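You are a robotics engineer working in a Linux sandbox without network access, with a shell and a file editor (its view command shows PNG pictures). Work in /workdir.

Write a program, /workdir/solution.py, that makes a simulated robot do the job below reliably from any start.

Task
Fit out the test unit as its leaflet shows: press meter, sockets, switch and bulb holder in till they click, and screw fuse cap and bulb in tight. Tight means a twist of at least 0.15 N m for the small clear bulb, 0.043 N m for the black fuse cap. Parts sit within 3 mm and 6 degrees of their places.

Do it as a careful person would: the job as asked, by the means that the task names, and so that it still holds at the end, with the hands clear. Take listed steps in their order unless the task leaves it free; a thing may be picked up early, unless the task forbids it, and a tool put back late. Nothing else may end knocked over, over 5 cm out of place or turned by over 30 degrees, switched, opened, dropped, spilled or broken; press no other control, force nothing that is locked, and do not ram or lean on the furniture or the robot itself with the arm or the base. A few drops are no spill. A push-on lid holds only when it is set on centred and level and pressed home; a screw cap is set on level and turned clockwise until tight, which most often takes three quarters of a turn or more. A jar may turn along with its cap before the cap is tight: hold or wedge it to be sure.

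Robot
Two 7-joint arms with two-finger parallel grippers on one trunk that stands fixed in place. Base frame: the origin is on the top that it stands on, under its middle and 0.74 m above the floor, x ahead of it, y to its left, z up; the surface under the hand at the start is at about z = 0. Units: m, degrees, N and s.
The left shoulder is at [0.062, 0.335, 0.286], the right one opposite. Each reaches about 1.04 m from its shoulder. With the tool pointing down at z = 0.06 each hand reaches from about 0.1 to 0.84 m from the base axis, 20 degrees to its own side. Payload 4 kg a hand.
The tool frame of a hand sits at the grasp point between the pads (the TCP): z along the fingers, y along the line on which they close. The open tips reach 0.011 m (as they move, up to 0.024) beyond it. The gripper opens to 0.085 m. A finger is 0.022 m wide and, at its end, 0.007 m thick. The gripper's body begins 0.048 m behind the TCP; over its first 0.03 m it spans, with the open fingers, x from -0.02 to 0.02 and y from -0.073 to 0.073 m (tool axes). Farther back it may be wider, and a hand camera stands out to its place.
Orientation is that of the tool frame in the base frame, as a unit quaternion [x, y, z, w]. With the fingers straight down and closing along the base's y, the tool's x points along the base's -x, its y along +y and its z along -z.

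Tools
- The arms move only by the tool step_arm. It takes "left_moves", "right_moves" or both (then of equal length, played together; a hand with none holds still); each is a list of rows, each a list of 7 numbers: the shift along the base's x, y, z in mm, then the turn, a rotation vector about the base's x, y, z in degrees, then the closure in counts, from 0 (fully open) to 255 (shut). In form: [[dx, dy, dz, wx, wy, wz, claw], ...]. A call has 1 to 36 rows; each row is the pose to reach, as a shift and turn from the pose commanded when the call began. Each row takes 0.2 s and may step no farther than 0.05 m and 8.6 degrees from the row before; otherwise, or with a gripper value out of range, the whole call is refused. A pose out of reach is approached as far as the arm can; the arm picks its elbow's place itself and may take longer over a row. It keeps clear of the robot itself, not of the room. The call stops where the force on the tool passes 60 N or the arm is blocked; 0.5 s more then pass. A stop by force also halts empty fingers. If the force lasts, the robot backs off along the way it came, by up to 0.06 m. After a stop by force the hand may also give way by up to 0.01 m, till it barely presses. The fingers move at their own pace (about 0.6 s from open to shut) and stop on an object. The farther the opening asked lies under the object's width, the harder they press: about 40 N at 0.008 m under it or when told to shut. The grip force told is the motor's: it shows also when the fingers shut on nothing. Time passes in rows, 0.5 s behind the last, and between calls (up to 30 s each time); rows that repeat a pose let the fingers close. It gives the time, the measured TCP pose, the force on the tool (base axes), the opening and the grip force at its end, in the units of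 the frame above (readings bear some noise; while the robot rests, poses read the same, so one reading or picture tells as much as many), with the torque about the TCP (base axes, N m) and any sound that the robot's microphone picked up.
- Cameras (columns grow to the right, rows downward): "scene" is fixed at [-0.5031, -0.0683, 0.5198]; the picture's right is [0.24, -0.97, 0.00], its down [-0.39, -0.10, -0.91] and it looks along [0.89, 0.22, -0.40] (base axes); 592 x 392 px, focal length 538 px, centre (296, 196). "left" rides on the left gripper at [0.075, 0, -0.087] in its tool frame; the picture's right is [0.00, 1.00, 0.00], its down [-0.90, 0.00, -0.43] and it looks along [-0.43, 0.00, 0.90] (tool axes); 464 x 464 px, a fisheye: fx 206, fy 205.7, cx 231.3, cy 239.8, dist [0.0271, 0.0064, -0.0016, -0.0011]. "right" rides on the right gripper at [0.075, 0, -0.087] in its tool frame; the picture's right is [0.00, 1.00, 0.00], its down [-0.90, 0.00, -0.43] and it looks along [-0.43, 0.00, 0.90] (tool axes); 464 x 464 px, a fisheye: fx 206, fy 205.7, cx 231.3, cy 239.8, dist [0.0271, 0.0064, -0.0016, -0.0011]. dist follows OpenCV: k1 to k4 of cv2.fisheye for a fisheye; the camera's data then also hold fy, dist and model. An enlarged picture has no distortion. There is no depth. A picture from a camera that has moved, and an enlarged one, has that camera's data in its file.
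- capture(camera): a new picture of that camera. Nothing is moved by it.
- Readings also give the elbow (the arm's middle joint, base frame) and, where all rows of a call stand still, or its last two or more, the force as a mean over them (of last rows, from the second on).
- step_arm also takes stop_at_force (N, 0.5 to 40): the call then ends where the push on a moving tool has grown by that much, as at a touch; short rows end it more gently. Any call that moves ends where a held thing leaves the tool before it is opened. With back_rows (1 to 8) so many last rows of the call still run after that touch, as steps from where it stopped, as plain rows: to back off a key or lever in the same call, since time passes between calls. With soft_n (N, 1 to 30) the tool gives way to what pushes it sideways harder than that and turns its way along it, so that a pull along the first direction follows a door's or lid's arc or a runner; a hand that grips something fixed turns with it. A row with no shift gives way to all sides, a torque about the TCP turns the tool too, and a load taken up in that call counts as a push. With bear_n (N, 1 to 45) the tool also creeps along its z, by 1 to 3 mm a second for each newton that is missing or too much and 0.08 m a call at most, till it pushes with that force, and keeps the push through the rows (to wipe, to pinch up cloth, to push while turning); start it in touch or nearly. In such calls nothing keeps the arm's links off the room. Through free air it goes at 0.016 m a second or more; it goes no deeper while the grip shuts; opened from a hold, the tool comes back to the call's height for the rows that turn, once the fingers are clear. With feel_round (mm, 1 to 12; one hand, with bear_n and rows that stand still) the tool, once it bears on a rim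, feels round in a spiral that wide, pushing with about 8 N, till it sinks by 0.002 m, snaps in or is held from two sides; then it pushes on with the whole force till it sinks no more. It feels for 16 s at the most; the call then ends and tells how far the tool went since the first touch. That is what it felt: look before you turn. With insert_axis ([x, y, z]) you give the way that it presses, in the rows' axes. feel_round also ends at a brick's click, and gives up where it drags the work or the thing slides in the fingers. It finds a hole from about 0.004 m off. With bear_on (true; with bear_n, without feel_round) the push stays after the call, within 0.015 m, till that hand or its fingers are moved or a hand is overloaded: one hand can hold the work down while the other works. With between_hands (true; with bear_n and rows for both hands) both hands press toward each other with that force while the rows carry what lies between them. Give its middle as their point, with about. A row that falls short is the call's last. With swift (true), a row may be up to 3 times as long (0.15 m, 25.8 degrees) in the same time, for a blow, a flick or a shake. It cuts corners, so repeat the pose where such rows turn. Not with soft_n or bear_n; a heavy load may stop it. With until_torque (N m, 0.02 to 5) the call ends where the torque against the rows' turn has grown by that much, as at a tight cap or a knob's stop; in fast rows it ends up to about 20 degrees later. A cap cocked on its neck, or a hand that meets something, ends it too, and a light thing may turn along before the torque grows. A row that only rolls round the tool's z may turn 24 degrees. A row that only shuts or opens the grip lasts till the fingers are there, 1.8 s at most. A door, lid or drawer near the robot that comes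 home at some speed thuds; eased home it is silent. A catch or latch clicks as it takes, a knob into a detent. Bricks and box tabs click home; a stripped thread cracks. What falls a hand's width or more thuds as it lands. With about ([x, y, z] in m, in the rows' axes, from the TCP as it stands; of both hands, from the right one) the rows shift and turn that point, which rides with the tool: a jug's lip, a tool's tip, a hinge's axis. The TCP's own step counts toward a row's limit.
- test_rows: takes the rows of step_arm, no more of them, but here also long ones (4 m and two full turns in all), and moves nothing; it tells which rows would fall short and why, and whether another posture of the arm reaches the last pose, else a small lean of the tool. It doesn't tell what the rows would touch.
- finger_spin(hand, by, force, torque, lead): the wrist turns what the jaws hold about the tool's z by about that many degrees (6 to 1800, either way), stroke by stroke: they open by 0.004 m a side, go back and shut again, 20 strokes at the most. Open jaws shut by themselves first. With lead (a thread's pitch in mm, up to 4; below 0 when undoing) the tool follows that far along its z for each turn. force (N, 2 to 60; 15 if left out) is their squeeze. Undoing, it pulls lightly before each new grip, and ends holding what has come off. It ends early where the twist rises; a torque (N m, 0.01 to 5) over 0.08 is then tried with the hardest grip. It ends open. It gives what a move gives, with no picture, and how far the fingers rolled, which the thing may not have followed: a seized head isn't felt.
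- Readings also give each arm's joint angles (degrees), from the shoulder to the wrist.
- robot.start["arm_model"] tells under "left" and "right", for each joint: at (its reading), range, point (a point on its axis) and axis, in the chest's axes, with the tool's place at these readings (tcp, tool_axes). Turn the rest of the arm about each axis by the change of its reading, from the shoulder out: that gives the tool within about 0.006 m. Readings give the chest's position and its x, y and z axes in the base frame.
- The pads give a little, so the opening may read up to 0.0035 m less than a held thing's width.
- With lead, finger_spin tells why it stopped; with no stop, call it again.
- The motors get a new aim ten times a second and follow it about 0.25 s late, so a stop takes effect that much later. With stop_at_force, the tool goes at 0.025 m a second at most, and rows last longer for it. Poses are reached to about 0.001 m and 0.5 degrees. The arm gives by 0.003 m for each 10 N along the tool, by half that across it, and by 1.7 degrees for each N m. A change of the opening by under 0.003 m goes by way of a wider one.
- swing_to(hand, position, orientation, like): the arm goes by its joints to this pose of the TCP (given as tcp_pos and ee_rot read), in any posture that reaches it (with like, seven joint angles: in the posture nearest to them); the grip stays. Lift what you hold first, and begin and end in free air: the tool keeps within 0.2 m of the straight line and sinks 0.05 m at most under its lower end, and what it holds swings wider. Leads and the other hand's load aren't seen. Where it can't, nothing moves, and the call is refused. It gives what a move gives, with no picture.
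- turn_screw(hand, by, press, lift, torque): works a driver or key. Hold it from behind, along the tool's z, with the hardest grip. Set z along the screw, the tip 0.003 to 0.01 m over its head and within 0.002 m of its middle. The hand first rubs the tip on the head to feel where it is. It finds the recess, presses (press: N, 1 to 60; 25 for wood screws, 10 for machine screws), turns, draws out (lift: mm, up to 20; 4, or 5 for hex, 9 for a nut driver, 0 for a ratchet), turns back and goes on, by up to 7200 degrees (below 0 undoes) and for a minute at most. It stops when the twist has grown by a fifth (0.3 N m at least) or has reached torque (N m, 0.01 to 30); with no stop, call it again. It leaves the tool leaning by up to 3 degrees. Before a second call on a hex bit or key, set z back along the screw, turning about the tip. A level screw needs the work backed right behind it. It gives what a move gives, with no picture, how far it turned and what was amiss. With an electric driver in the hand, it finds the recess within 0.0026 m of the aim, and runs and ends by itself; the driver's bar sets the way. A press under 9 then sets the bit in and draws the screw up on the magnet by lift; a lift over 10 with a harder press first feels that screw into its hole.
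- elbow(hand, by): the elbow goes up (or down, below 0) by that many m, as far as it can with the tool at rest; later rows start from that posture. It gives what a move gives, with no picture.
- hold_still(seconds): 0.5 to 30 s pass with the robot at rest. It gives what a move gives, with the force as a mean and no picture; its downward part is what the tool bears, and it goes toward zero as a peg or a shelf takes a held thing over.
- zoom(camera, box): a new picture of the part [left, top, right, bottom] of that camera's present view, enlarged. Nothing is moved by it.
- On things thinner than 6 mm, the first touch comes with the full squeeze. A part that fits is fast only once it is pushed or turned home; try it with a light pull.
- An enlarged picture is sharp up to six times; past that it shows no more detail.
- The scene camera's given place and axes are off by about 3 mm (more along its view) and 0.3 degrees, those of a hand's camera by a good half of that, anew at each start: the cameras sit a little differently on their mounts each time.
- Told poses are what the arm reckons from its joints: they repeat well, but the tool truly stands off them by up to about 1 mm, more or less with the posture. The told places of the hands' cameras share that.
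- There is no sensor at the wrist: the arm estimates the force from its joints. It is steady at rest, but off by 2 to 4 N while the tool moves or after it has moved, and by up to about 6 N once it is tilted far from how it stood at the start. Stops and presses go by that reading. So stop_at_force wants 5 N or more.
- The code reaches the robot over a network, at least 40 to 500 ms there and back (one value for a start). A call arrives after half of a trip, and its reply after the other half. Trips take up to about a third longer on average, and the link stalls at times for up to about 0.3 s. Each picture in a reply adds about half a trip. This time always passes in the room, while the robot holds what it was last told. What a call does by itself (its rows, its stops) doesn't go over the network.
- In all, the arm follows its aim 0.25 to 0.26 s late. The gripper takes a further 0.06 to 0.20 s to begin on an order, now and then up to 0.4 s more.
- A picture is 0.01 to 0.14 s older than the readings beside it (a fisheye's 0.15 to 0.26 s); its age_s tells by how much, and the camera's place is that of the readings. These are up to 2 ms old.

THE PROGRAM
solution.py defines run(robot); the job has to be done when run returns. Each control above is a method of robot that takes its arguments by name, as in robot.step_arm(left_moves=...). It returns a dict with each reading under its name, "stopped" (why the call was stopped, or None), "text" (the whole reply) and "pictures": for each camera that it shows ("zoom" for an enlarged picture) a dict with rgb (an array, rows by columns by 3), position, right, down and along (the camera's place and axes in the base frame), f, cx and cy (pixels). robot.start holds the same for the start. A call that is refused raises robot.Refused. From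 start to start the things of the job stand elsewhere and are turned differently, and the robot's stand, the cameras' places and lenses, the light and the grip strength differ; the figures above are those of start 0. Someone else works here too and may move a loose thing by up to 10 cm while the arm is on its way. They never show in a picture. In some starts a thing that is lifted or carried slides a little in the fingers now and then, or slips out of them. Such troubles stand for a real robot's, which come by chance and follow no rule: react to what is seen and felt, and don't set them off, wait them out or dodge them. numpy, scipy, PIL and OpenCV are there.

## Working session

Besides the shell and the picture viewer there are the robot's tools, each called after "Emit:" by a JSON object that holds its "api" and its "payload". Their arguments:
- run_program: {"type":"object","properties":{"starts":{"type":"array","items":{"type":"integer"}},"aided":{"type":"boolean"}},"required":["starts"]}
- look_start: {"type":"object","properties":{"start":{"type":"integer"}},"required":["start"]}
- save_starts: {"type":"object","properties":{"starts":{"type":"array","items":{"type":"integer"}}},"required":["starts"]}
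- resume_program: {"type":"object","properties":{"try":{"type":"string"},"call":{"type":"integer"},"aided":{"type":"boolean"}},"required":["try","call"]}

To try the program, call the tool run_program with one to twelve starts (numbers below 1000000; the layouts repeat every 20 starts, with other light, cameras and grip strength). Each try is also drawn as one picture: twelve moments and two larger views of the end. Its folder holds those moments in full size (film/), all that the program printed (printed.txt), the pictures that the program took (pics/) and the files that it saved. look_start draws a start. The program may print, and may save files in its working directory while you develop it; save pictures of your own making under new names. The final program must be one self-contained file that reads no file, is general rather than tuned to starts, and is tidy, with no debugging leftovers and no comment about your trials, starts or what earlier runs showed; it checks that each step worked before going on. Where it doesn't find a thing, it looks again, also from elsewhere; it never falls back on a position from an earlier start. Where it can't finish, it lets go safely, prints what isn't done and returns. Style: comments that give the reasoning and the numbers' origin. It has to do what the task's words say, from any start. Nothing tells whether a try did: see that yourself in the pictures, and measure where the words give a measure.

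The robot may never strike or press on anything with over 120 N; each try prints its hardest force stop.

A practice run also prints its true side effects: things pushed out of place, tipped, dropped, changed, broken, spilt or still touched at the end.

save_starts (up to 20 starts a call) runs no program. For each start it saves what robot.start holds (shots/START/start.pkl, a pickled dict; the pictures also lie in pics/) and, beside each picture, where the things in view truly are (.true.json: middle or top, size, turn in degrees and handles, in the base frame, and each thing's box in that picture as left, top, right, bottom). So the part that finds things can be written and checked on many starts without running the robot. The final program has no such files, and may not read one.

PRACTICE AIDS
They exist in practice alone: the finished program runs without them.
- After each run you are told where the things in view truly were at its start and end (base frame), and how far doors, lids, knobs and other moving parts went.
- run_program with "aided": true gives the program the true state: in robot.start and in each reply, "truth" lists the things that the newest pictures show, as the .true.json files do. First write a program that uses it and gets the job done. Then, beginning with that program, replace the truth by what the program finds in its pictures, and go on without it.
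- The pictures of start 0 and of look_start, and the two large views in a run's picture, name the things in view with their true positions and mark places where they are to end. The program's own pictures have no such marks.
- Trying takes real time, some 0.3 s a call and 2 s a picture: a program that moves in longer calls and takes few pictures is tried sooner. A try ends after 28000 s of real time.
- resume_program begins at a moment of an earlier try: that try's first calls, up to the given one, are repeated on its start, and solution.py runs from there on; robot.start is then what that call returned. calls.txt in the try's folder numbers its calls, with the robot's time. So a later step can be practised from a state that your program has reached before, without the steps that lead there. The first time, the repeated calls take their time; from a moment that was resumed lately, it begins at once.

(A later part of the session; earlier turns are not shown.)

```bash
cd /workdir && cat src/10_head.py src/20_shapes.py src/25_models.py
```

```text
"""Fit out the test unit as its leaflet shows.

The leaflet's steps are: meter, both sockets, switch, fuse cap, bulb holder, bulb.

Everything on the table is known by a model made of convex solids. The same models serve to
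find things in the hand cameras' pictures, to measure their poses by their outlines, and to keep
the hands off them. A part that can't go straight from where it lies to its place is first set
down somewhere better. Just before a part goes in, it and the unit are measured from one camera
pose, so that the errors of the arm drop out.

Lengths are in mm, angles in degrees. A pose is a 4 x 4 matrix, in the base frame unless its name
says otherwise.
"""
import copy
import itertools
import re
from collections import namedtuple
from functools import cached_property, lru_cache

import cv2
import numpy as np
from numpy.linalg import inv, norm
from scipy.ndimage import gaussian_filter1d, maximum_filter, minimum_filter
from scipy.spatial import ConvexHull
from scipy.spatial.transform import Rotation


class Setback(Exception):
    """A step didn't work out; its text says how that showed."""


# ------------------------------------------------------------------------------------------ poses

UP = np.array([0.0, 0.0, 1.0])


def pose(x=0.0, y=0.0, z=0.0, yaw=0.0, pitch=0.0, roll=0.0):
    """A frame at (x, y, z), turned about z, then about its new y, then about its new x."""
    frame = np.eye(4)
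    frame[:3, :3] = Rotation.from_euler("ZYX", [yaw, pitch, roll], degrees=True).as_matrix()
    frame[:3, 3] = x, y, z
    return frame


def apply(frame, points):
    return np.asarray(points, float) @ frame[:3, :3].T + frame[:3, 3]


def shifted(frame, shift):
    new = frame.copy()
    new[:3, 3] += shift
    return new


def moved(frame, step):
    """The frame shifted by step[:3] and turned about its own origin by the vector step[3:]."""
    new = shifted(frame, step[:3])
    new[:3, :3] = Rotation.from_rotvec(step[3:], degrees=True).as_matrix() @ frame[:3, :3]
    return new


def step_between(start, end):
    """The step for which moved(start, step) is end."""
    turn = Rotation.from_matrix(end[:3, :3] @ start[:3, :3].T).as_rotvec(degrees=True)
    return np.r_[end[:3, 3] - start[:3, 3], turn]


def heading_of(vector):
    return np.degrees(np.arctan2(vector[1], vector[0]))


def tilt_of(frame):
    return np.degrees(np.arccos(np.clip(frame[2, 2], -1, 1)))


def wrapped(angle):
    return (angle + 180) % 360 - 180


def unit_length(vectors):
    return vectors / (norm(vectors, axis=-1, keepdims=True) + 1e-12)


# pose(x, y, z, yaw, pitch) @ DOWNWARD is a hand whose fingers point down, whose camera lies toward
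# yaw, and which leans by pitch to the camera's side.
DOWNWARD = pose(roll=180)


# ----------------------------------------------------------------------------------------- shapes

# Typical RGB values. They are only compared in log colour and against the table in the same
# picture, so brightness and colour cast don't matter.
TABLE = (62, 80, 98)
BLACK = (36, 37, 40)
WHITE = (175, 174, 166)
BEIGE = (188, 178, 152)
GREEN = (50, 82, 60)
RED = (165, 45, 40)
BRASS = (165, 125, 40)
DISPLAY = (125, 145, 155)
GLASS = (98, 100, 98)
CREAM = (135, 132, 115)
STEEL = (105, 112, 120)
WOOD = (145, 105, 65)
GREY = (95, 95, 98)
PAPER = (185, 180, 172)


class Solid:
    """A convex piece of a model: the hull of some corners, grown by the radius of its edges."""

    def __init__(self, corners, colour=BLACK, rounding=0.0):
        self.corners = np.array(corners, float)
        self.colour, self.rounding, self.sunk = colour, rounding, 0.0
        self.centre = (self.corners.min(0) + self.corners.max(0)) / 2
        self.radius = norm(self.corners - self.centre, axis=1).max() + 2 * rounding
        hull = ConvexHull(self.corners)
        self.planes = np.unique(hull.equations.round(5), axis=0) - [0, 0, 0, rounding]
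        normals = hull.equations[:, :3]
        creases = [(np.delete(hull.simplices[i], k), (i, j))
                   for i, around in enumerate(hull.neighbors) for k, j in enumerate(around)
                   if i < j and normals[i] @ normals[j] < 0.9999]
        self.edges = self.corners[np.array([ends for ends, _ in creases])]
        self.flanks = normals[np.array([faces for _, faces in creases])]

    @cached_property
    def wire(self):
        """Points along the edges. Two convex solids can't meet unless an edge of one does."""
        spacing = max(2, self.radius / 20)
        return np.vstack([self.corners] + [np.linspace(a, b, int(norm(b - a) / spacing) + 2)[1:-1]
                                           for a, b in self.edges if norm(b - a) > 2 * spacing])

    def outline(self, eye, spacing):
        """Evenly spaced points of the outline seen from eye, and the way outward at each."""
        sight = unit_length(eye - self.edges[:, 0])
        on_outline = np.einsum("efk,ek->ef", self.flanks, sight).prod(1) < 0
        start = self.edges[on_outline, 0]
        along = self.edges[on_outline, 1] - start
        lengths = norm(np.cross(along, sight[on_outline]), axis=1)
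        ends = np.cumsum(lengths)
        marks = np.arange(spacing / 2, lengths.sum(), spacing)
        edge = np.searchsorted(ends, marks)
        points = start[edge] + along[edge] * (1 - (ends[edge] - marks) / lengths[edge])[:, None]
        outward = unit_length(np.cross(along[edge], eye - points))
        outward *= np.sign(np.sum(outward * (points - self.centre), 1))[:, None]
        return points + self.rounding * outward, outward

    def entry(self, eye, rays):
        """How far each ray from eye goes till it enters the solid; infinite if it doesn't."""
        reach = np.full(len(rays), np.inf, np.float32)
        to_centre = self.centre - eye
        near = np.flatnonzero(to_centre @ to_centre - (rays @ to_centre) ** 2 < self.radius ** 2)
        rate = self.planes[:, :3] @ rays[near].T + 1e-12
        crossing = -(self.planes[:, :3] @ eye + self.planes[:, 3])[:, None] / rate
        enters = np.where(rate < 0, crossing, 0).max(0)
        leaves = np.where(rate > 0, crossing, np.inf).min(0)
        reach[near] = np.where((0 < enters) & (enters < leaves), enters, np.inf)
        return reach

    def distance(self, points):
        """A lower bound of each point's distance from the solid, exact in front of a face."""
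        return (self.planes[:, :3] @ points.T + self.planes[:, 3:]).max(0)


def box(xs, ys, zs, colour=BLACK, rounding=0.0):
    spans = [(min(span) + rounding, max(span) - rounding) for span in (xs, ys, zs)]
    return Solid(list(itertools.product(*spans)), colour, rounding)


def block(width, depth, zs, colour=BLACK, at=(0, 0), rounding=0.0):
    return box((at[0] - width / 2, at[0] + width / 2), (at[1] - depth / 2, at[1] + depth / 2), zs,
               colour, rounding)


def turned(profile, colour=BLACK, at=(0, 0)):
    """A solid of revolution from pairs of diameter and height."""
    return Solid([(at[0] + d / 2 * np.cos(a), at[1] + d / 2 * np.sin(a), z)
                  for d, z in profile for a in np.radians(range(0, 360, 12))], colour)


def cylinder(diameter, zs, colour=BLACK, at=(0, 0)):
    return turned([(diameter, z) for z in zs], colour, at)


class Thing:
    """A model and where it is; pose is None while that isn't known.

    plain: whether it looks like its model. Other things only hide what is behind them.
    repeat: the turn about its axis after which it is the same again.
    fallen: how else than upright it can rest, as pairs of a tilt and a turn about its axis.
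    merit: how well it matched the picture in which it was recognised.
    """
    repeat, fallen, merit = 360, (), 0.0

    def __init__(self, name, solids, where=None, plain=True):
        self.name, self.solids, self.pose, self.plain = name, solids, where, plain
        self.corners = np.vstack([solid.corners for solid in solids])
        self.centre = (self.corners.min(0) + self.corners.max(0)) / 2
        self.radius = norm(self.corners - self.centre, axis=1).max() + 2
        self.spheres = np.array([[*solid.centre, solid.radius] for solid in solids])

    @property
    def middle(self):
        return apply(self.pose, self.centre)

    def at(self, where):
        twin = copy.copy(self)
        twin.pose = where
        return twin

    def resting(self, where, level=0.0):
        """The pose where, raised or lowered till the thing rests on that level."""
        foot = where[2, 3] if tilt_of(where) < 1 else apply(where, self.corners)[:, 2].min()
        return shifted(where, (level - foot) * UP)

    def gap(self, others, enough):
        """The least distance to any of the other things, but no more than enough."""
        least, middle = enough, self.middle
        for other in others:
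            if norm(middle - other.middle) > self.radius + other.radius + least:
                continue
            there = inv(other.pose) @ self.pose
            centres = apply(there, self.spheres[:, :3])
            for theirs in other.solids:
                for k in np.flatnonzero(theirs.distance(centres) - self.spheres[:, 3] < least):
                    mine = self.solids[k]
                    least = min(
                        least, theirs.distance(apply(there, mine.wire)).min() - mine.rounding,
                        mine.distance(apply(inv(there), theirs.wire)).min() - theirs.rounding)
        return least


# ----------------------------------------------------------------------------------------- models

# All sizes are measured from enlarged pictures. A model's origin is the middle of its foot. Seen
# from the unit's labelled front, its x points right and its y to the back.
PANEL = 56.0
METER_AT, HOLDER_AT = (-56, 34), (54, 32)
BLACK_AT, WHITE_AT, SWITCH_AT, FUSE_AT = (-70, -34), (-12, -34), (38, -34), (77, -34)
BULB_NEST, FUSE_NEST = (24, 0), (-30, 0)
STAND_TOP = 26.0


def cutout(width, depth, at):
    """A hole in the unit's 3 mm panel. Its outline lies on its walls, under a 0.7 mm chamfer."""
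    hole = block(width, depth, (PANEL, PANEL + 0.05), BLACK, at)
    walls = block(width, depth, (PANEL - 3, PANEL - 0.7), BLACK, at)
    hole.edges, hole.flanks, hole.sunk = walls.edges, walls.flanks * [-1, -1, 1], 5.0
    return hole


def socket(colour):
    rings = [cylinder(6.8, (29, 29.1), BRASS, (x, 0)) for x in (-9.5, 9.5)]
    bores = [cylinder(5.3, (29.1, 29.2), BLACK, (x, 0)) for x in (-9.5, 9.5)]
    return [block(35, 39, (20, 29), colour, rounding=1.3), block(28, 32, (1.5, 20))] + rings + bores


def wedge(width, section):
    return [Solid([(x, y, z) for x in (-width / 2, width / 2) for y, z in section], PAPER)]


UNIT = [block(200, 150, (0, PANEL), BEIGE, rounding=1.0),
        cutout(48.7, 36.7, METER_AT), cutout(28.7, 28.7, HOLDER_AT),
        cutout(28.7, 32.7, BLACK_AT), cutout(28.7, 32.7, WHITE_AT), cutout(14.7, 20.7, SWITCH_AT),
        cylinder(18, (PANEL, PANEL + 4), BLACK, FUSE_AT),
        block(190, 13, (PANEL, PANEL + 0.2), GREEN, (0, -63)),
        block(244, 24, (0, 4), BEIGE)]
STAND = [block(96, 48, (0, STAND_TOP), WOOD, rounding=0.8),
         cylinder(27.8, (STAND_TOP, STAND_TOP + 0.05), (70, 48, 28), BULB_NEST),
         cylinder(7, (STAND_TOP, STAND_TOP + 0.05), (40, 28, 18), FUSE_NEST)]
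# The leaflet's origin is the middle of its lower edge, from which it leans back on its easel.
LEAFLET = wedge(420, [(0, 0), (178, 262), (192, 262), (192, 0)])
LEAFLET_HEM = wedge(420, [(0, 0), (45, 66), (45, 0)])

# A part's first solid is the one to hold it by.
METER = [block(55, 43, (20, 28), rounding=1.3), block(48, 36, (1.5, 20)),
         block(41, 29, (28, 28.2), DISPLAY, (-3.5, 2)), cylinder(5.6, (28, 29), BRASS, (22, -14.5))]
SWITCH = [block(19, 25, (14, 23), rounding=1.4), block(14, 20, (1.5, 14)),
          block(11.3, 17.3, (23, 25.4), RED)]
FUSE_CAP = [turned([(16.3, 21), (16.3, 32), (14.3, 33)]), cylinder(5, (0, 21), STEEL)]
HOLDER = [cylinder(39, (15.7, 38), WHITE), cylinder(42, (12, 15.7), WHITE),
          block(28, 28, (1.5, 12), WHITE), cylinder(32, (38, 38.05), (125, 124, 118))]
BULB = [turned([(44.8 * np.cos(a), 52 + 22.4 * np.sin(a)) for a in np.radians(range(-84, 85, 12))],
               GLASS),
        turned([(10, 0), (26, 7.3), (26, 25.2)], STEEL), cylinder(26, (25.2, 25.3), CREAM),
        turned([(26, 25.3), (28.6, 36)], GLASS)]

Thread = namedtuple("Thread", "turns pitch torque")


class Part(Thing):
    """A thing to be fitted.

    seat: its pose in the unit's frame when it is home.
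    rim: how far above the seat its foot enters the hole.
    bite: how far the fingers' tips go past the middle of its first solid.
    nest: for a part that hardly stands on its own, its pose in the stand's frame.
    spare: the solid to hold it by where the first is out of reach; by default the whole part.
    """

    def __init__(self, name, solids, seat, rim, repeat, fallen, bite, thread=None, nest=None,
                 spare=None):
        super().__init__(name, solids)
        self.seat, self.rim, self.repeat, self.fallen, self.bite = seat, rim, repeat, fallen, bite
        self.thread, self.nest, self.fitted = thread, nest, False
        self.handles = solids[0], spare or Solid(self.corners, rounding=solids[0].rounding)


def parts_in_order():
    """The parts as the leaflet lists them.

    The bites keep the tips 2 mm above a flange's underside. The torques are twice what the task
    asks, since the wrist's twist is only an estimate.
    """
    boxlike = [(80, 0), (80, 90), (180, 0)]
    return [
        Part("meter", METER, pose(*METER_AT, 36), 20, 360, boxlike + [(80, 180), (80, 270)], 2),
        Part("black socket", socket(BLACK), pose(*BLACK_AT, 36), 20, 180, boxlike, 2.5),
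        Part("white socket", socket(WHITE), pose(*WHITE_AT, 36), 20, 180, boxlike, 2.5),
        Part("switch", SWITCH, pose(*SWITCH_AT, 42), 14, 180, boxlike, 2.5),
        Part("fuse cap", FUSE_CAP, pose(*FUSE_AT, 40), 20, 15, [(75, 0), (90, 0), (180, 0)], 4.5,
             Thread(2, 1.0, 0.09), pose(*FUSE_NEST, 6)),
        Part("bulb holder", HOLDER, pose(*HOLDER_AT, 44), 12, 90, [(94, 0), (94, 45), (180, 0)], 8),
        Part("bulb", BULB, pose(*HOLDER_AT, 60), 22, 15, [(78, 0)], 10,
             Thread(3, 3.63, 0.3), pose(*BULB_NEST, 4), spare=BULB[1])]


# The gripper's opening at some counts of its closure, and how far its tips then reach past the TCP.
OPENINGS = (0, 18.2, 34.8, 52, 85.3)
COUNTS = (255, 200, 150, 100, 0)
TIPS = (23.9, 24.1, 23.1, 20.6, 11.0)
PAD_CORNER = 5.0


def fingers(opening):
    """Each finger's 22 by 37.5 mm rubber pad, its grey flank toward the camera, and its back."""
    tip, solids = np.interp(opening, OPENINGS, TIPS), []
    edge = [(11, tip - 37.5)] + [
        (11 - PAD_CORNER * (1 - np.cos(a)), tip - PAD_CORNER * (1 - np.sin(a)))
        for a in np.radians(range(0, 91, 15))]
    for side in (-1, 1):
        inner, rubber, outer, back = side * (opening / 2 + np.array([0, 1.65, 6.55, 14.5]))
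        solids += [Solid([(s * x, y, z) for x, z in edge for s in (-1, 1) for y in (inner, outer)]),
                   Solid([(x + 0.05, y, z) for x, z in edge[:4] for y in (rubber, outer)], GREY),
                   box((-6, 6), (outer, back), (tip - 44, tip - 5))]
    return solids


@lru_cache(maxsize=None)
def hand_model(opening):
    """The gripper in its tool frame: fingers, their linkages, palm, body, plug, camera, mount."""
    tip, inner = np.interp(opening, OPENINGS, TIPS), opening / 2
    crank_y, crank_z = 65 + opening / 12, -69 - opening / 4.25
    linkage = [(inner + 1, tip - 40), (inner + 17, tip - 36), (inner + 33, tip - 44),
               (crank_y, crank_z + 5), (crank_y, crank_z - 7), (8, -80)]
    return Thing("hand", [
        *fingers(opening),
        *[Solid([(x, side * y, z) for x in (-19, 19) for y, z in linkage]) for side in (-1, 1)],
        block(36, 84, (-100, -48)), cylinder(78, (-175, -95)),
        box((-55, -35), (-18, 18), (-122, -79)), box((62, 95), (-13, 13), (-118, -80)),
        box((36, 76), (-45, 45), (-165, -133))], np.eye(4), plain=False)


# The robot's fixed parts: the mast with its foot and plates, and the arms' columns.
TRUNK = Thing("trunk", [
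    cylinder(100, (0, 40), GREY), block(72, 72, (40, 60)), cylinder(60, (60, 87)),
    Solid([(x, s * y, z) for x, y in ((-115, 37), (75, 28)) for s in (-1, 1) for z in (87, 110)]),
    Solid(apply(pose(z=110, pitch=-13.2), cylinder(34, (0, 600)).corners)),
    cylinder(104, (0, 340), WHITE, (60, 330)), cylinder(104, (0, 340), WHITE, (60, -330))],
    np.eye(4), plain=False)
# Upper arm, forearm, and from the wrist to the TCP, as robot.start["arm_model"] gives them.
UPPER_ARM, FOREARM, WRIST = 420.8, 314.4, 309.5
LINKS = [Thing("link", [cylinder(diameter, span, WHITE)], plain=False) for diameter, span in (
    (104, (-50, UPPER_ARM + 50)), (94, (-50, FOREARM + 45)), (84, (-45, WRIST - 165)))]
```

```bash
cd /workdir && cat src/30_vision.py src/35_search.py src/40_arm.py
```

```text
# ----------------------------------------------------------------------------------------- vision

def log_colour(rgb):
    """Brightness and two hues on a log scale. Hue counts threefold, as shadows leave it alone."""
    red, green, blue = np.moveaxis(np.log(np.asarray(rgb, np.float32) + 12), -1, 0)
    return np.stack([(red + green + blue) / 3, 3 * (blue - red), 3 * (green - red)], -1)


def sample(image, pixels):
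    pixels = pixels.astype(np.float32)
    return cv2.remap(image, pixels[..., 0], pixels[..., 1], cv2.INTER_LINEAR,
                     borderMode=cv2.BORDER_REPLICATE)


class View:
    """A picture and the pose of its camera (x right, y down, z along the view)."""

    def __init__(self, picture, camera):
        self.rgb = np.asarray(picture["rgb"], np.float32)
        self.camera, self.eye = camera, camera[:3, 3]
        self.focal = np.array([picture["f"], picture.get("fy", picture["f"])])
        self.centre = np.array([picture["cx"], picture["cy"]]) - 0.5
        self.size = np.array(self.rgb.shape[1::-1])
        self.fisheye = picture.get("model") == "fisheye"
        if self.fisheye:
            self.angles = np.linspace(0, 1.6, 400)
            self.radii = self.angles * np.polyval([*picture["dist"][::-1], 1], self.angles ** 2)

    def project(self, points):
        local = (points - self.eye) @ self.camera[:3, :3]
        if self.fisheye:
            angle = np.arctan2(norm(local[..., :2], axis=-1), local[..., 2])
            flat = unit_length(local[..., :2]) * np.interp(angle, self.angles, self.radii)[..., None]
        else:
            flat = local[..., :2] / np.maximum(local[..., 2:], 1e-3)
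        return self.centre + self.focal * flat

    def rays(self, pixels):
        flat = (pixels - self.centre) / self.focal
        radius = norm(flat, axis=-1, keepdims=True)
        angle = np.interp(radius, self.radii, self.angles) if self.fisheye else np.arctan(radius)
        local = np.concatenate([unit_length(flat) * np.sin(angle), np.cos(angle)], -1)
        return local @ self.camera[:3, :3].T

    def shows(self, pixels):
        """Whether pixels lie in the picture, which for a fisheye is the inscribed circle."""
        if self.fisheye:
            return norm(pixels - self.centre, axis=-1) < self.size[0] / 2 - 8
        return np.all((pixels > 3) & (pixels < self.size - 4), -1)


def entries(things, eye, rays):
    """For each solid of the things (rows), how far each ray (columns) goes till it enters."""
    rows = []
    for thing in things:
        local_eye, local_rays = apply(inv(thing.pose), eye), rays @ thing.pose[:3, :3]
        rows += [solid.entry(local_eye, local_rays) for solid in thing.solids]
    return np.array(rows)


def visible_outline(thing, others, eye):
    """Points of a thing's outlines that can be seen from eye against another colour.

    Gives the points, the way outward at each and the step in log colour to expect that way.
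    """
    spacing = thing.radius / 40
    pieces = [solid.outline(apply(inv(thing.pose), eye), spacing) for solid in thing.solids]
    owner = np.repeat(np.arange(len(pieces)), [len(points) for points, _ in pieces])
    points = apply(thing.pose, np.vstack([points for points, _ in pieces]))
    outward = np.vstack([way for _, way in pieces]) @ thing.pose[:3, :3].T
    solids = [solid for each in [thing, *others] for solid in each.solids]
    # A ray that passes just outside an outline meets what hides it, or else its background.
    reach = entries([thing, *others], eye, unit_length(points + 0.2 * outward - eye))
    reach[owner, np.arange(len(points))] = np.inf
    slack = 0.7 + np.array([solid.sunk for solid in thing.solids])[owner]
    opaque = [solid.colour != GLASS for solid in solids]
    seen = reach[opaque].min(0) > norm(points - eye, axis=1) - slack
    colours = log_colour([solid.colour for solid in solids] + [TABLE])
    step = colours[np.where(np.isfinite(reach.min(0)), reach.argmin(0), -1)] - colours[owner]
    keep = seen & (norm(step, axis=1) > 0.2)
    return points[keep], outward[keep], unit_length(step[keep])


def find_edges(view, pixels, normals, steps, span):
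    """How many pixels along each normal the expected colour step lies, and whether it was found."""
    offsets = np.arange(-round(span) - 4, round(span) + 4.1, 0.5)
    line = pixels[:, None] + normals[:, None] * offsets[:, None]
    aside = (normals[:, ::-1] * [-1, 1])[:, None]
    profile = np.mean([sample(view.rgb, line + k * aside) for k in range(-2, 3)], 0)
    slope = 2 * gaussian_filter1d(log_colour(profile), 2, axis=1, order=1)
    strength = np.einsum("nsk,nk->ns", slope, steps)
    peak = (strength >= np.roll(strength, 1, 1)) & (strength > np.roll(strength, -1, 1))
    peak &= (strength > 0.02) & (strength > 0.4 * norm(slope, axis=2)) & (abs(offsets) <= span + 1)
    merit = peak * np.sqrt(abs(strength)) * np.exp(-0.5 * (offsets / span) ** 2)
    found = offsets[merit.argmax(1)]
    # A lens blurs light, not log colour, so the edge's exact place is taken from linear values.
    rise = norm(gaussian_filter1d((profile / 255) ** 2.2, 1.5, axis=1, order=1), axis=2)
    for _ in range(3):
        weight = rise ** 2 * np.exp(-0.5 * ((offsets - found[:, None]) / 1.5) ** 2) + 1e-20
        found = weight @ offsets / weight.sum(1)
    return found, peak.any(1)


def fit(thing, view, others, freedom, spans=(3, 1.5, 0.8, 0.5), expected=None):
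    """The pose at which a thing's outlines lie on the edges in a picture.

    freedom: how far the pose may be off the expected one (by default thing.pose): along and about
        the base's axes, or a 6 x 6 matrix whose columns are such steps.
    spans: how far from the outline edges are sought, round by round.
    Gives the pose and the share of the outline that was found where the pose puts it.
    """
    freedom = np.diag(freedom) if np.ndim(freedom) == 1 else freedom
    expected = thing.pose if expected is None else expected
    where, share = thing.pose, 0.0
    for span in spans:
        points, outward, steps = visible_outline(thing.at(where), others, view.eye)
        shown = view.shows(view.project(points))
        points, outward, steps = points[shown], outward[shown], steps[shown]
        if len(points) < 20:
            return where, 0.0
        pixels = view.project(points)
        along = view.project(points + 0.1 * np.cross(outward, unit_length(points - view.eye)))
        normals = unit_length((along - pixels)[:, ::-1] * [-1, 1])
        per_mm = np.sum((view.project(points + 0.1 * outward) - pixels) * normals, 1) / 0.1
        normals, per_mm = normals * np.sign(per_mm)[:, None], abs(per_mm)
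        pixel_span = max(span * np.median(per_mm), 2.5)
        gaps, found = find_edges(view, pixels, normals, steps, pixel_span)
        lever = np.radians(np.cross(points - where[:3, 3], outward))
        slopes, left = (np.c_[outward, lever] * per_mm[:, None])[found], gaps[found]
        # Least squares with Cauchy weights. Neighbouring edge points err together, so each counts
        # as if it were uncertain by 3 pixels against the freedom.
        design, wanted = slopes @ freedom, left + slopes @ step_between(expected, where)
        for width in (1, 0.5, 0.3, 0.3):
            weighted = design.T / (1 + (left / (width * pixel_span)) ** 2) / 3 ** 2
            amounts = np.linalg.solve(weighted @ design + np.eye(6), weighted @ wanted)
            left = wanted - design @ amounts
        where = moved(expected, freedom @ amounts)
        share = np.sum(abs(left) < 0.6 * pixel_span) / len(points)
    return where, share


# ------------------------------------------------------------------------------------ recognition

# Shadows and shading change brightness, so it counts for less when areas are compared.
AREA_WEIGHTS = np.float32([0.7, 1, 1])


def render(things, eye, rays):
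    """For a grid of rays: the colour that they meet, how far off, and whether on a plain thing."""
    reach = entries(things, eye, rays.reshape(-1, 3)).reshape(-1, *rays.shape[:2])
    colours = log_colour([solid.colour for thing in things for solid in thing.solids])
    plain = np.array([thing.plain for thing in things for _ in thing.solids])
    first, depth = reach.argmin(0), reach.min(0)
    return colours[first] * AREA_WEIGHTS, depth, plain[first] & np.isfinite(depth)


def squared(colours):
    return np.sum(colours ** 2, -1)


class Patch:
    """A picture laid out on a level square, beside what the known things would show there."""

    def __init__(self, view, known, centre, reach, cell):
        self.eye, self.centre, self.cell = view.eye, np.array(centre, float), cell
        self.half = int(reach / cell)
        marks = cell * np.arange(-self.half, self.half + 1)
        self.points = self.centre + np.stack(np.meshgrid(marks, marks, [0.0]), -1)[:, :, 0]
        self.rays = unit_length(self.points - self.eye)
        pixels = view.project(self.points)
        blur = 0.4 * np.median(norm(np.diff(pixels, axis=0), axis=-1))
        self.seen = log_colour(sample(cv2.GaussianBlur(view.rgb, (0, 0), blur), pixels))
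        self.seen *= AREA_WEIGHTS
        self.expected, self.depth, plain = render(known, self.eye, self.rays)
        self.valid = plain & view.shows(pixels)
        self.heights = self.eye[2] + self.depth * self.rays[..., 2]
        # The table is the only large blue thing, and serves as the picture's colour reference.
        off_table = self.seen - log_colour(TABLE) * AREA_WEIGHTS
        blue = self.valid & (self.heights < 1) & (squared(off_table[..., 1:]) < 0.7 ** 2)
        cast = np.median(off_table[blue], 0) if blue.sum() > 50 else np.zeros(3, np.float32)
        self.seen -= cast
        self.bare = blue & (squared((off_table - cast)[..., 1:]) < 0.45 ** 2)
        self.surprise = squared(self.seen - self.expected)

    def explained(self, thing):
        """The share of the surprise in and around its outline that a thing does away with, and the
        share of the thing that is in sight."""
        colour, depth, covered = render([thing], self.eye, self.rays)
        shown = self.valid & (depth < self.depth)
        gain = np.sum((self.surprise - squared(self.seen - colour))[shown])
        around = self.valid & maximum_filter(shown, 7)
        return gain / (self.surprise[around].sum() + 1), shown.sum() / max(covered.sum(), 1)

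    def slide(self, thing):
        """The level shift with which a thing explains most: the share explained, and its pose."""
        way = apply(thing.pose, thing.corners) - self.eye
        cast = self.eye + way * ((self.centre[2] - self.eye[2]) / way[:, 2:]) - self.centre
        cells = (cast[:, 1::-1] / self.cell + self.half).astype(int)
        first, last = np.clip([cells.min(0) - 5, cells.max(0) + 6], 0, 2 * self.half)
        colour, _, covered = render([thing], self.eye,
                                    self.rays[first[0]:last[0] + 1, first[1]:last[1] + 1])
        # The sums of explained(), multiplied out so that they become correlations.
        counts = self.valid & (self.heights < thing.middle[2] + thing.radius)

        def correlate(image, template):
            return cv2.matchTemplate((image.T * counts.T).T.astype(np.float32),
                                     template.astype(np.float32), cv2.TM_CCORR)

        gain = (correlate(self.surprise - squared(self.seen), covered)
                + correlate(np.dstack([self.seen, counts]),
                            np.dstack([2 * colour, -squared(colour)]) * covered[..., None]))
        share = gain / (correlate(self.surprise, maximum_filter(covered, 7))
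                        + 0.2 * covered.sum() + 1)
        best = np.unravel_index(share.argmax(), share.shape)
        return share[best], shifted(thing.pose, np.r_[(best - first)[::-1] * self.cell, 0])

    def strange_spots(self):
        """The middle and radius of each area where table or panel don't look as expected."""
        brightness = self.expected[..., 0]
        even = maximum_filter(brightness, 5) == minimum_filter(brightness, 5)
        level = (self.heights < 1) | (abs(self.heights - PANEL) < 0.02)
        strange = minimum_filter(self.valid, 7) & even & level & (self.surprise > 0.65 ** 2)
        count, labels = cv2.connectedComponents(maximum_filter(strange, 5).astype(np.uint8))
        for label in range(1, count):
            area = strange & (labels == label)
            if area.sum() * self.cell ** 2 > 80:  # a third of the fuse cap, the smallest part
                # A part's middle is about 15 mm above what it is seen against.
                rays = self.rays[area]
                points = self.eye + rays * (self.depth[area] + 15 / rays[:, 2])[:, None]
                middle = (points.min(0) + points.max(0)) / 2
                yield middle, norm(points - middle, axis=1).max()


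def leeway(thing, shift, turn):
    """The freedom for fitting a resting thing. One that lies on its side may also tip and roll."""
    lying = 20 < tilt_of(thing.pose) < 160
    return [shift, shift, 1.0] + [4.0 if lying else 0.2] * 2 + [turn]


def recognise(view, known, guesses, centre, reach):
    """Which of some guessed things is there, after sliding and fitting it, and its merit up to 1.

    Areas tell the things apart; edges tell by small details which way up and round they lie.
    """
    patch = Patch(view, known, centre, reach, max(1.0, reach / 55))
    slid = sorted([(*patch.slide(guess), guess) for guess in guesses], key=lambda each: -each[0])
    results = []
    for share, where, guess in slid[:8]:
        if share > slid[0][0] - 0.15:
            where, found = fit(guess.at(where), view, known, leeway(guess, 4, 8))
            explained, in_sight = patch.explained(guess.at(where))
            merit = (2 * explained + found) / 3 * min(1, 0.5 + in_sight)
            results.append((merit, guess.at(where)))
    return max(results, key=lambda each: each[0])


# ------------------------------------------------------------------------------------------- arms

def camera_pose(picture):
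    axes = np.column_stack([picture["right"], picture["down"], picture["along"]])
    return moved(np.eye(4), np.r_[1000 * np.array(picture["position"]),
                                  Rotation.from_matrix(axes).as_rotvec(degrees=True)])


class Arm:
    """One arm with its gripper and camera. held is what it carries, posed in the tool frame."""

    def __init__(self, robot, side):
        self.robot, self.side, self.reading = robot, side, robot.start
        self.closure, self.held = 0, None
        left = side == "left"
        self.shoulder = np.array([60, 330 if left else -330, 285.8])
        self.inward = -1 if left else 1
        # The signs that turn the joints' readings into the angles used here, alike for both arms.
        self.senses = np.array([-1, 1, 1, 1, 1, 1, 1] if left else [1, 1, -1, 1, -1, 1, -1])
        # Ready, the hand is over the middle of the table and above the leaflet. Parked, the arm
        # stands upright on its column, where the other one passes under it.
        self.ready = np.array([50 * self.inward, 19, 0, 79, 0, 82, 0])
        self.parked = np.array([50 * self.inward, -12, 0, 22, 0, 105, 0])
        self.lens = robot.start["pictures"][side]
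        self.told_mount = self.mount = inv(self.pose) @ camera_pose(self.lens)

    def read(self, name):
        return np.array(self.reading[f"{self.side}_{name}"], float)

    @property
    def pose(self):
        turn = Rotation.from_quat(self.read("ee_rot")).as_rotvec(degrees=True)
        return moved(np.eye(4), np.r_[1000 * self.read("tcp_pos"), turn])

    @property
    def angles(self):
        return self.read("joint angles") * self.senses

    @property
    def width(self):
        return 1000 * float(self.read("gripper_width"))

    @property
    def hand(self):
        return hand_model(round(self.width))

    def frames(self, angles):
        """The frames at shoulder, elbow, wrist and TCP, each with z along the next link."""
        upper = pose(*self.shoulder, angles[0], angles[1])
        fore = upper @ pose(0, 0, UPPER_ARM, angles[2], angles[3])
        wrist = fore @ pose(0, 0, FOREARM, angles[4], angles[5])
        return upper, fore, wrist, wrist @ pose(0, 0, WRIST, angles[6] + 180)

    def links(self, angles):
        return [link.at(frame) for link, frame in zip(LINKS, self.frames(angles))]

    def body(self):
        return [self.hand.at(self.pose)] + self.links(self.angles)

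    def angles_for(self, where):
        """The joint angles for a tool pose with the elbow up; None near a limit or singularity."""
        wrist = where[:3, 3] - WRIST * where[:3, 2] - self.shoulder
        span = norm(wrist)
        if not 255 < span < 728:  # the elbow bent by 143 and by 16 degrees
            return None
        bend = np.arccos((span ** 2 - UPPER_ARM ** 2 - FOREARM ** 2) / (2 * UPPER_ARM * FOREARM))
        lean = np.arccos(wrist[2] / span) - np.arcsin(FOREARM * np.sin(bend) / span)
        heading, lean, bend = heading_of(wrist), np.degrees(lean), np.degrees(bend)
        rest = pose(yaw=heading, pitch=lean + bend)[:3, :3].T @ where[:3, :3]
        angles = np.array([heading, lean, 0, bend, heading_of(rest[:, 2]), tilt_of(rest),
                           -heading_of(rest[2])])
        fine = lean > 5 and abs(angles[4]) < 135 and 5 < angles[5] < 112 and abs(heading) < 150
        return angles if fine else None

    def act(self, control, **arguments):
        try:
            self.reading = getattr(self.robot, control)(**arguments)
        except self.robot.Refused as refusal:
            raise Setback(f"{control} was refused: {refusal}") from refusal
        return self.reading

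    def follow(self, poses, **options):
        """Go through the poses, one a row. Tells whether the arm got to the last of them."""
        for first in range(0, len(poses), 22):  # less than half a turn a call
            start, batch = self.pose, poses[first:first + 22]
            rows = [[*step_between(start, where).tolist(), self.closure] for where in batch]
            if self.act("step_arm", **{f"{self.side}_moves": rows}, **options)["stopped"]:
                return False
            if norm(step_between(self.pose, batch[-1])) > 6:
                return False
        return True

    def line(self, goal, stride=20.0, **options):
        start = self.pose
        step = step_between(start, goal)
        rows = int(max(norm(step[:3]) / stride, norm(step[3:]) / 5)) + 1
        return self.follow([moved(start, step * (k + 1) / rows) for k in range(rows)], **options)

    def set_opening(self, opening):
        self.closure = int(round(np.interp(opening, OPENINGS, COUNTS)))
        self.follow([self.pose] * 2)

    def swing(self, angles):
        goal = self.frames(angles)[-1]
        self.act("swing_to", hand=self.side, position=(goal[:3, 3] / 1000).tolist(),
                 orientation=Rotation.from_matrix(goal[:3, :3]).as_quat().tolist(),
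                 like=(angles * self.senses).tolist())
        if norm(step_between(self.pose, goal)) > 20:
            raise Setback(f"the {self.side} arm didn't get where it was to swing")

    def raise_elbow(self):
        """The elbow drifts aside as the tool turns. This puts it back where it is planned for."""
        planned = self.angles_for(self.pose)
        if planned is not None:
            off = self.frames(planned)[1][:3, 3] - self.frames(self.angles)[1][:3, 3]
            if norm(off) > 70:
                self.act("elbow", hand=self.side, by=float(off[2]) / 1000 + 0.02)

    def view(self, picture):
        return View(picture, camera_pose(picture) @ inv(self.told_mount) @ self.mount)

    def capture(self):
        return self.view(self.robot.capture(camera=self.side)["pictures"][self.side])

    def zoom(self, point, radius):
        """An enlarged picture of a ball around a point; six times at most, as more adds nothing."""
        wide = View(self.lens, self.pose @ self.mount)
        ball = unit_length(np.array(list(itertools.product((-1, 0, 1), repeat=3))))
        pixels = wide.project(point + radius * ball)
        side = np.clip(np.ptp(pixels, axis=0).max(), wide.size[0] / 6, wide.size[0] / 2)
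        corner = np.clip((pixels.min(0) + pixels.max(0) - side) / 2, 0, wide.size - side)
        frame = [int(edge) for edge in (*corner, *(corner + side))]
        return self.view(self.robot.zoom(camera=self.side, box=frame)["pictures"]["zoom"])

    def calibrate(self):
        """Find where the camera truly sits on the hand, from how it sees the open fingers."""
        hand = self.pose
        view = self.zoom(hand[:3, 3], 56)
        # Whatever lies behind the black fingers is brighter than they are.
        backdrop = [Thing("backdrop", [block(900, 900, (60, 70), GREY)], hand)]
        model = Thing("fingers", fingers(self.width))
        seen, share = max(
            (fit(model.at(hand @ pose(*offset)), view, backdrop, [4, 4, 4, 0, 0, 0],
                 (4, 3, 2, 1, 0.5), expected=hand)
             for offset in itertools.product((-2, 2), repeat=3)), key=lambda each: each[1])
        if share < 0.4:
            raise Setback(f"the {self.side} camera doesn't show its fingers")
        self.mount = inv(seen) @ view.camera


def strain(angles):
    """How awkward a posture is: each term reaches 1 some way before its joint's limit."""
    return np.sum(((angles[3:] - [85, 0, 60, 0]) / [60, 100, 55, 100]) ** 4)
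```

```bash
cd /workdir && cat src/50_bench.py
```

```text
# -------------------------------------------------------------------------------------- the bench

FREE = 12.0  # the distance kept from everything at travelling speed
LINK_SLACK = 25.0  # kept in addition by the links, whose place is only roughly known
RECOGNISED = 0.6  # the least merit with which a thing counts as found


class Bench:
    """What is known of the things on the table, and how the arms look at them and pass them.

    One arm works at a time, while the other is parked.
    """

    def __init__(self, robot):
        self.arms = [Arm(robot, "right"), Arm(robot, "left")]
        self.table = Thing("table", [block(4000, 4000, (-40, 0), TABLE)], np.eye(4))
        self.bare = np.empty((0, 2))  # the corners of the area that was seen to be table
        self.unit, self.stand = Thing("unit", UNIT), Thing("stand", STAND)
        self.leaflet = Thing("leaflet", LEAFLET, plain=False)
        self.wall = Thing("wall", [box((-900, 900), (0, 900), (0, 1200), PAPER)], plain=False)
        self.parts = parts_in_order()

    def loose(self):
        return [self.stand] + [part for part in self.parts if not part.fitted]

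    def missing(self):
        return [thing for thing in self.loose() if thing.pose is None]

    def things(self, *but):
        """The things in the room whose places are known."""
        names = [thing.name for thing in but]
        return [thing for thing in (self.unit, self.stand, *self.parts, self.leaflet, TRUNK,
                                    self.wall, self.table)
                if thing.pose is not None and thing.name not in names]

    def scenery(self, *but):
        return self.things(*but) + self.arms[0].body() + self.arms[1].body()

    def past_edge(self, points):
        """How far points lie outside the area that was seen to be table."""
        sides = ConvexHull(self.bare).equations
        return (points[..., :2] @ sides[:, :2].T + sides[:, 2]).max(-1)

    # .................................................................................... moving

    def clearance(self, arm, where, carried, things):
        """The least distance that an arm keeps at a tool pose, up to FREE; -1 if out of reach.

        carried: the hand and what it holds, posed in the tool frame.
        """
        angles = arm.angles_for(where)
        if angles is None:
            return -1.0
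        least = FREE
        for thing in carried:
            least = thing.at(where @ thing.pose).gap(things, least)
        if least > 0:
            other = self.arms[arm is self.arms[0]]
            parked = other.links(other.parked)
            least = carried[0].at(where).gap(parked, least)
            tall = parked + [each for each in (self.leaflet, self.wall) if each.pose is not None]
            for link, more in zip(arm.links(angles), ([], [TRUNK], [TRUNK])):
                least = link.gap(tall + more, least + LINK_SLACK) - LINK_SLACK
        return least

    def route(self, arm, start, goal):
        """Tool poses, a row apart, on the shortest of a few ways that keeps clear; None if none."""
        def state(where, near=0.0):
            # The wrist can't turn on past its limit, so yaw is counted from the arm's heading.
            turns = Rotation.from_matrix((where @ DOWNWARD)[:3, :3]).as_euler("ZYX", degrees=True)
            middle = heading_of(where[:3, 3] - arm.shoulder) + near
            return np.r_[where[:3, 3], middle + wrapped(turns[0] - middle), turns[1:]]

        def raised(end, height):
            return np.r_[end[:2], max(end[2], height), end[3:]]

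        def over_hub(end, height):
            twist = end[3] - heading_of(end[:3] - arm.shoulder)
            return np.r_[hub, height, arm.ready[0] + twist, 0, 0]

        def rows(way):
            for one, two in zip(way, way[1:]):
                count = np.ceil(max(norm(two[:3] - one[:3]) / 30, abs(two - one)[3:].sum() / 7.5))
                for each in np.linspace(one, two, int(count) + 1)[1:]:
                    yield pose(*each) @ DOWNWARD

        first = state(start, -arm.angles[6] if arm is self.arm else 0.0)
        last, hub = state(goal), arm.frames(arm.ready)[-1][:2, 3]
        ways = []
        for height in (0, 120, 150, 180, 220, 270, 330):
            ends = [raised(first, height)], [raised(last, height)]
            detour = [over_hub(first, height), over_hub(last, height)]
            ways += [[first, *before, *middle, *after, last] for before in (ends[0], [])
                     for middle in ([], detour) for after in (ends[1], [])]
        ways.sort(key=lambda way: norm(np.diff(way, axis=0)[:, :3], axis=1).sum())
        carried, things = [arm.hand] + [arm.held] * bool(arm.held), self.things()
        # A hand that is already nearer to something than it should be may at least move away.
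        needed = min(FREE - 3, self.clearance(arm, start, carried, things) - 0.5)
        for way in ways:
            if all(self.clearance(arm, where, carried, things) >= min(needed + 2 * k, FREE - 3)
                   for k, where in enumerate(rows(way))):
                return list(rows(way))
        return None

    def travel(self, goal):
        arm = self.arm
        poses = self.route(arm, arm.pose, goal)
        if poses is None:
            raise Setback("there is no clear way for the hand")
        if not arm.follow(poses):
            raise Setback(f"the hand was stopped on its way ({arm.reading['stopped']})")
        arm.raise_elbow()

    def withdraw(self):
        self.travel(self.arm.frames(self.arm.ready)[-1])

    def use(self, arm):
        if arm is not self.arm:
            self.withdraw()
            self.arm.swing(self.arm.parked)
            self.arm = arm
            arm.swing(arm.ready)

    def go_and_look(self, targets, slants, distance):
        """Bring a camera to where it sees some points, from the first slant that allows it."""
        centre, options = targets.mean(0), []
        things = [thing for thing in self.things() if norm(thing.middle - centre) > 15]
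        for (rank, slant), azimuth in itertools.product(enumerate(slants), range(0, 360, 20)):
            eye = apply(pose(*centre, azimuth, slant), distance * UP)
            reach = entries(things, eye, unit_length(targets - eye)).min(0)
            hidden = np.mean(reach < norm(targets - eye, axis=1) - 2)
            # Turned 60 degrees aside, the camera looks past its own fingers.
            for arm, aside in itertools.product(self.arms, (-60, 60)):
                where = pose(*eye, azimuth + aside) @ DOWNWARD @ pose(*-arm.mount[:3, 3])
                angles = arm.angles_for(where)
                if angles is not None and abs(angles[6]) < 130:
                    way = norm(step_between(arm.pose, where)) / 300 if arm is self.arm else 4
                    options.append((20 * hidden + 4 * rank + strain(angles) + way, arm, where))
        for _, arm, where in sorted(options, key=lambda option: option[0]):
            if self.clearance(arm, where, [arm.hand], self.things()) >= FREE:
                self.use(arm)
                self.travel(where)
                return True
        return False

    # ................................................................................... looking

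    def overview(self, view, level=0.0, cell=2.5):
        """A wide picture as a patch under the camera. It also shows how far the table goes."""
        patch = Patch(view, self.scenery(), [*view.eye[:2], level], 1.3 * view.eye[2], cell)
        # Only areas 40 mm wide count: the floor and the next bench have small blue things too.
        seen = patch.eye + (patch.rays * patch.depth[..., None])[
            minimum_filter(patch.bare, int(40 / cell), mode="constant")]
        points = np.vstack([self.bare, seen[:, :2]])
        if len(points) > 100:
            self.bare = points[ConvexHull(points).vertices]
        return patch

    def refine(self, thing, around=None, radius=None, shift=3.0, turn=3.0):
        """Measure a thing anew from where the camera is. Tells whether it is still there."""
        view = self.arm.zoom(thing.middle if around is None else around, radius or thing.radius + 8)
        where, share = fit(thing, view, self.scenery(thing), leeway(thing, shift, turn),
                           (1.3 * shift, shift, shift / 2, 0.8, 0.5))
        if share > 0.45:
            thing.pose = where
        return share > 0.45

    def find_unit(self):
        """Find the unit from above, and the leaflet behind it. The wall is behind the leaflet."""
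        def best(patch, guesses):
            return max((patch.slide(guess) for guess in guesses), key=lambda each: each[0])

        view = self.arm.capture()
        self.unit.pose = None
        patch = self.overview(view, PANEL, 4.0)
        self.unit.pose = best(patch, [self.unit.at(pose(*view.eye[:2], 0, yaw))
                                      for yaw in range(0, 360, 5)])[1]
        if not self.refine(self.unit, shift=8):
            self.unit.pose = None
            return False
        hem, behind = Thing("leaflet", LEAFLET_HEM), self.unit.pose @ pose(y=150)
        patch = Patch(view, self.scenery(), behind[:3, 3], 380, 4.0)
        patch.valid &= abs(apply(inv(behind), patch.points)[..., 1] - 30) < 130
        share, hem.pose = best(patch, [hem.at(behind @ pose(yaw=yaw)) for yaw in range(-20, 21, 2)])
        if share < 0.3:
            return False
        self.leaflet.pose = fit(hem, view, self.scenery(), [20, 20, 0, 0, 0, 3], (16, 10, 6, 4))[0]
        rear = apply(inv(self.unit.pose) @ self.leaflet.pose, self.leaflet.corners)[:, 1].max()
        self.wall.pose = self.unit.pose @ pose(y=rear)
        return True

    def guesses(self, thing, centre, attitudes):
        """The poses in which a thing could rest near a point: on the table or on the panel."""
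        over_unit = self.unit.solids[0].distance(apply(inv(self.unit.pose), [[*centre[:2], 20]]))
        for tilt, spin in attitudes:
            for yaw in range(0, 360 if tilt % 180 else thing.repeat, 15):
                where = pose(*centre, yaw, tilt) @ pose(yaw=spin) @ pose(*-thing.centre)
                yield thing.at(thing.resting(where, PANEL if over_unit < 0 else 0.0))

    def identify(self, centre, radius):
        """Find out from an enlarged picture which loose thing is at a point, and how it lies."""
        view, known, best = self.arm.zoom(centre, radius + 20), self.scenery(), (0.0, None)
        for upright in (True, False):
            guesses = [guess for thing in self.loose() for guess in
                       self.guesses(thing, centre, [(0, 0)] if upright else thing.fallen)]
            best = max(best, recognise(view, known, guesses, centre, radius + 30),
                       key=lambda each: each[0])
            if best[0] > 0.85:
                break
        merit, found = best
        for thing in self.loose():
            if merit > RECOGNISED and thing.name == found.name and (
                    thing.pose is None or merit > thing.merit):
                thing.pose, thing.merit = found.pose, merit

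    def scan(self):
        """Take a wide picture, forget what it shows to be gone, and identify what is new in it."""
        view = self.arm.capture()
        for thing in self.loose():
            if thing.pose is not None and norm(thing.middle - view.eye) < 1.6 * view.eye[2]:
                patch = Patch(view, self.scenery(thing), thing.middle, 2 * thing.radius, 1.5)
                explained, in_sight = patch.explained(thing)
                if in_sight > 0.7 and explained < 0.1:
                    thing.pose = None
        tried, patch = [], None
        while self.missing():
            patch = self.overview(view)
            spots = [(centre, radius) for centre, radius in patch.strange_spots()
                     if radius < 130 and self.past_edge(centre) < 15
                     and all(norm(centre - other) > 10 for other in tried)]
            if not spots:
                break
            for centre, radius in sorted(spots, key=lambda spot: norm(spot[0] - view.eye)):
                if self.missing():
                    tried.append(centre)
                    self.identify(centre, radius)
        return view

    def search(self):
        """Look over the table, from here and then from above what is hidden, till all is found."""
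        unseen = np.array(list(itertools.product(range(-200, 801, 20), range(-800, 801, 20), [10.0])))
        unseen = unseen[norm(unseen, axis=1) < 850]
        for thing in self.things(*self.parts):
            for solid in thing.solids:
                unseen = unseen[solid.distance(apply(inv(thing.pose), unseen)) > 5]
        for _ in range(14):
            view = self.scan()
            if not self.missing():
                return
            way = unseen - view.eye
            in_sight = entries(self.scenery(), view.eye, unit_length(way)).min(0) > norm(way, axis=1)
            # Beyond 45 degrees from the vertical a small part is easily overlooked.
            in_sight &= view.shows(view.project(unseen)) & (norm(way, axis=1) < 1.4 * view.eye[2])
            unseen = unseen[~in_sight]
            while True:
                left = unseen[self.past_edge(unseen) < 20]
                if not len(left):
                    return
                # Parts are laid out around the unit, so hidden places near it come first.
                weights = np.exp(-norm(left - self.unit.middle, axis=1) / 150)
                close = norm(left[:, None] - left, axis=2) < 70
                best = (close @ weights).argmax()
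                unseen = unseen[norm(unseen - left[best], axis=1) >= 70]
                if self.go_and_look(left[close[best]], (10, 25, 40), 370):
                    break

    def get_ready(self):
        """Bring both arms into a known posture, calibrate their cameras and find everything."""
        for arm in self.arms:
            # A swing may sink by 50 mm, and the leaflet stands 265 mm high.
            arm.line(shifted(arm.pose, max(0, 350 - arm.pose[2, 3]) * UP))
        right, left = self.arms
        left.calibrate()
        left.swing(left.parked)
        right.swing(right.ready)
        right.calibrate()
        for turn in (0, 20, -15, 35):
            if turn:
                right.swing(right.ready + [turn, 0, 0, 0, 0, 0, 0])
            if self.find_unit():
                self.search()
                return
        raise Setback("the test unit and its leaflet were not found")

    def inspect(self, part):
        """Make sure of a part from close by, and measure what stands near it from the same place.

        A slanted view also shows how a foot is turned under a wider top.
        """
        if part.pose is None:
            self.search()
        if part.pose is None:
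            raise Setback("it was not found")
        self.go_and_look(apply(part.pose, part.corners), (50, 35, 15), 300)
        centre, part.pose = part.middle, None
        self.identify(centre, part.radius)
        if part.pose is not None:
            for thing in [self.unit, *self.loose()]:
                if thing is not part and thing.pose is not None and part.gap([thing], 30) < 30:
                    self.refine(thing)
        self.scan()
        if part.pose is None or norm(part.middle - centre) > 30:
            raise Setback("it is no longer where it was seen")
```

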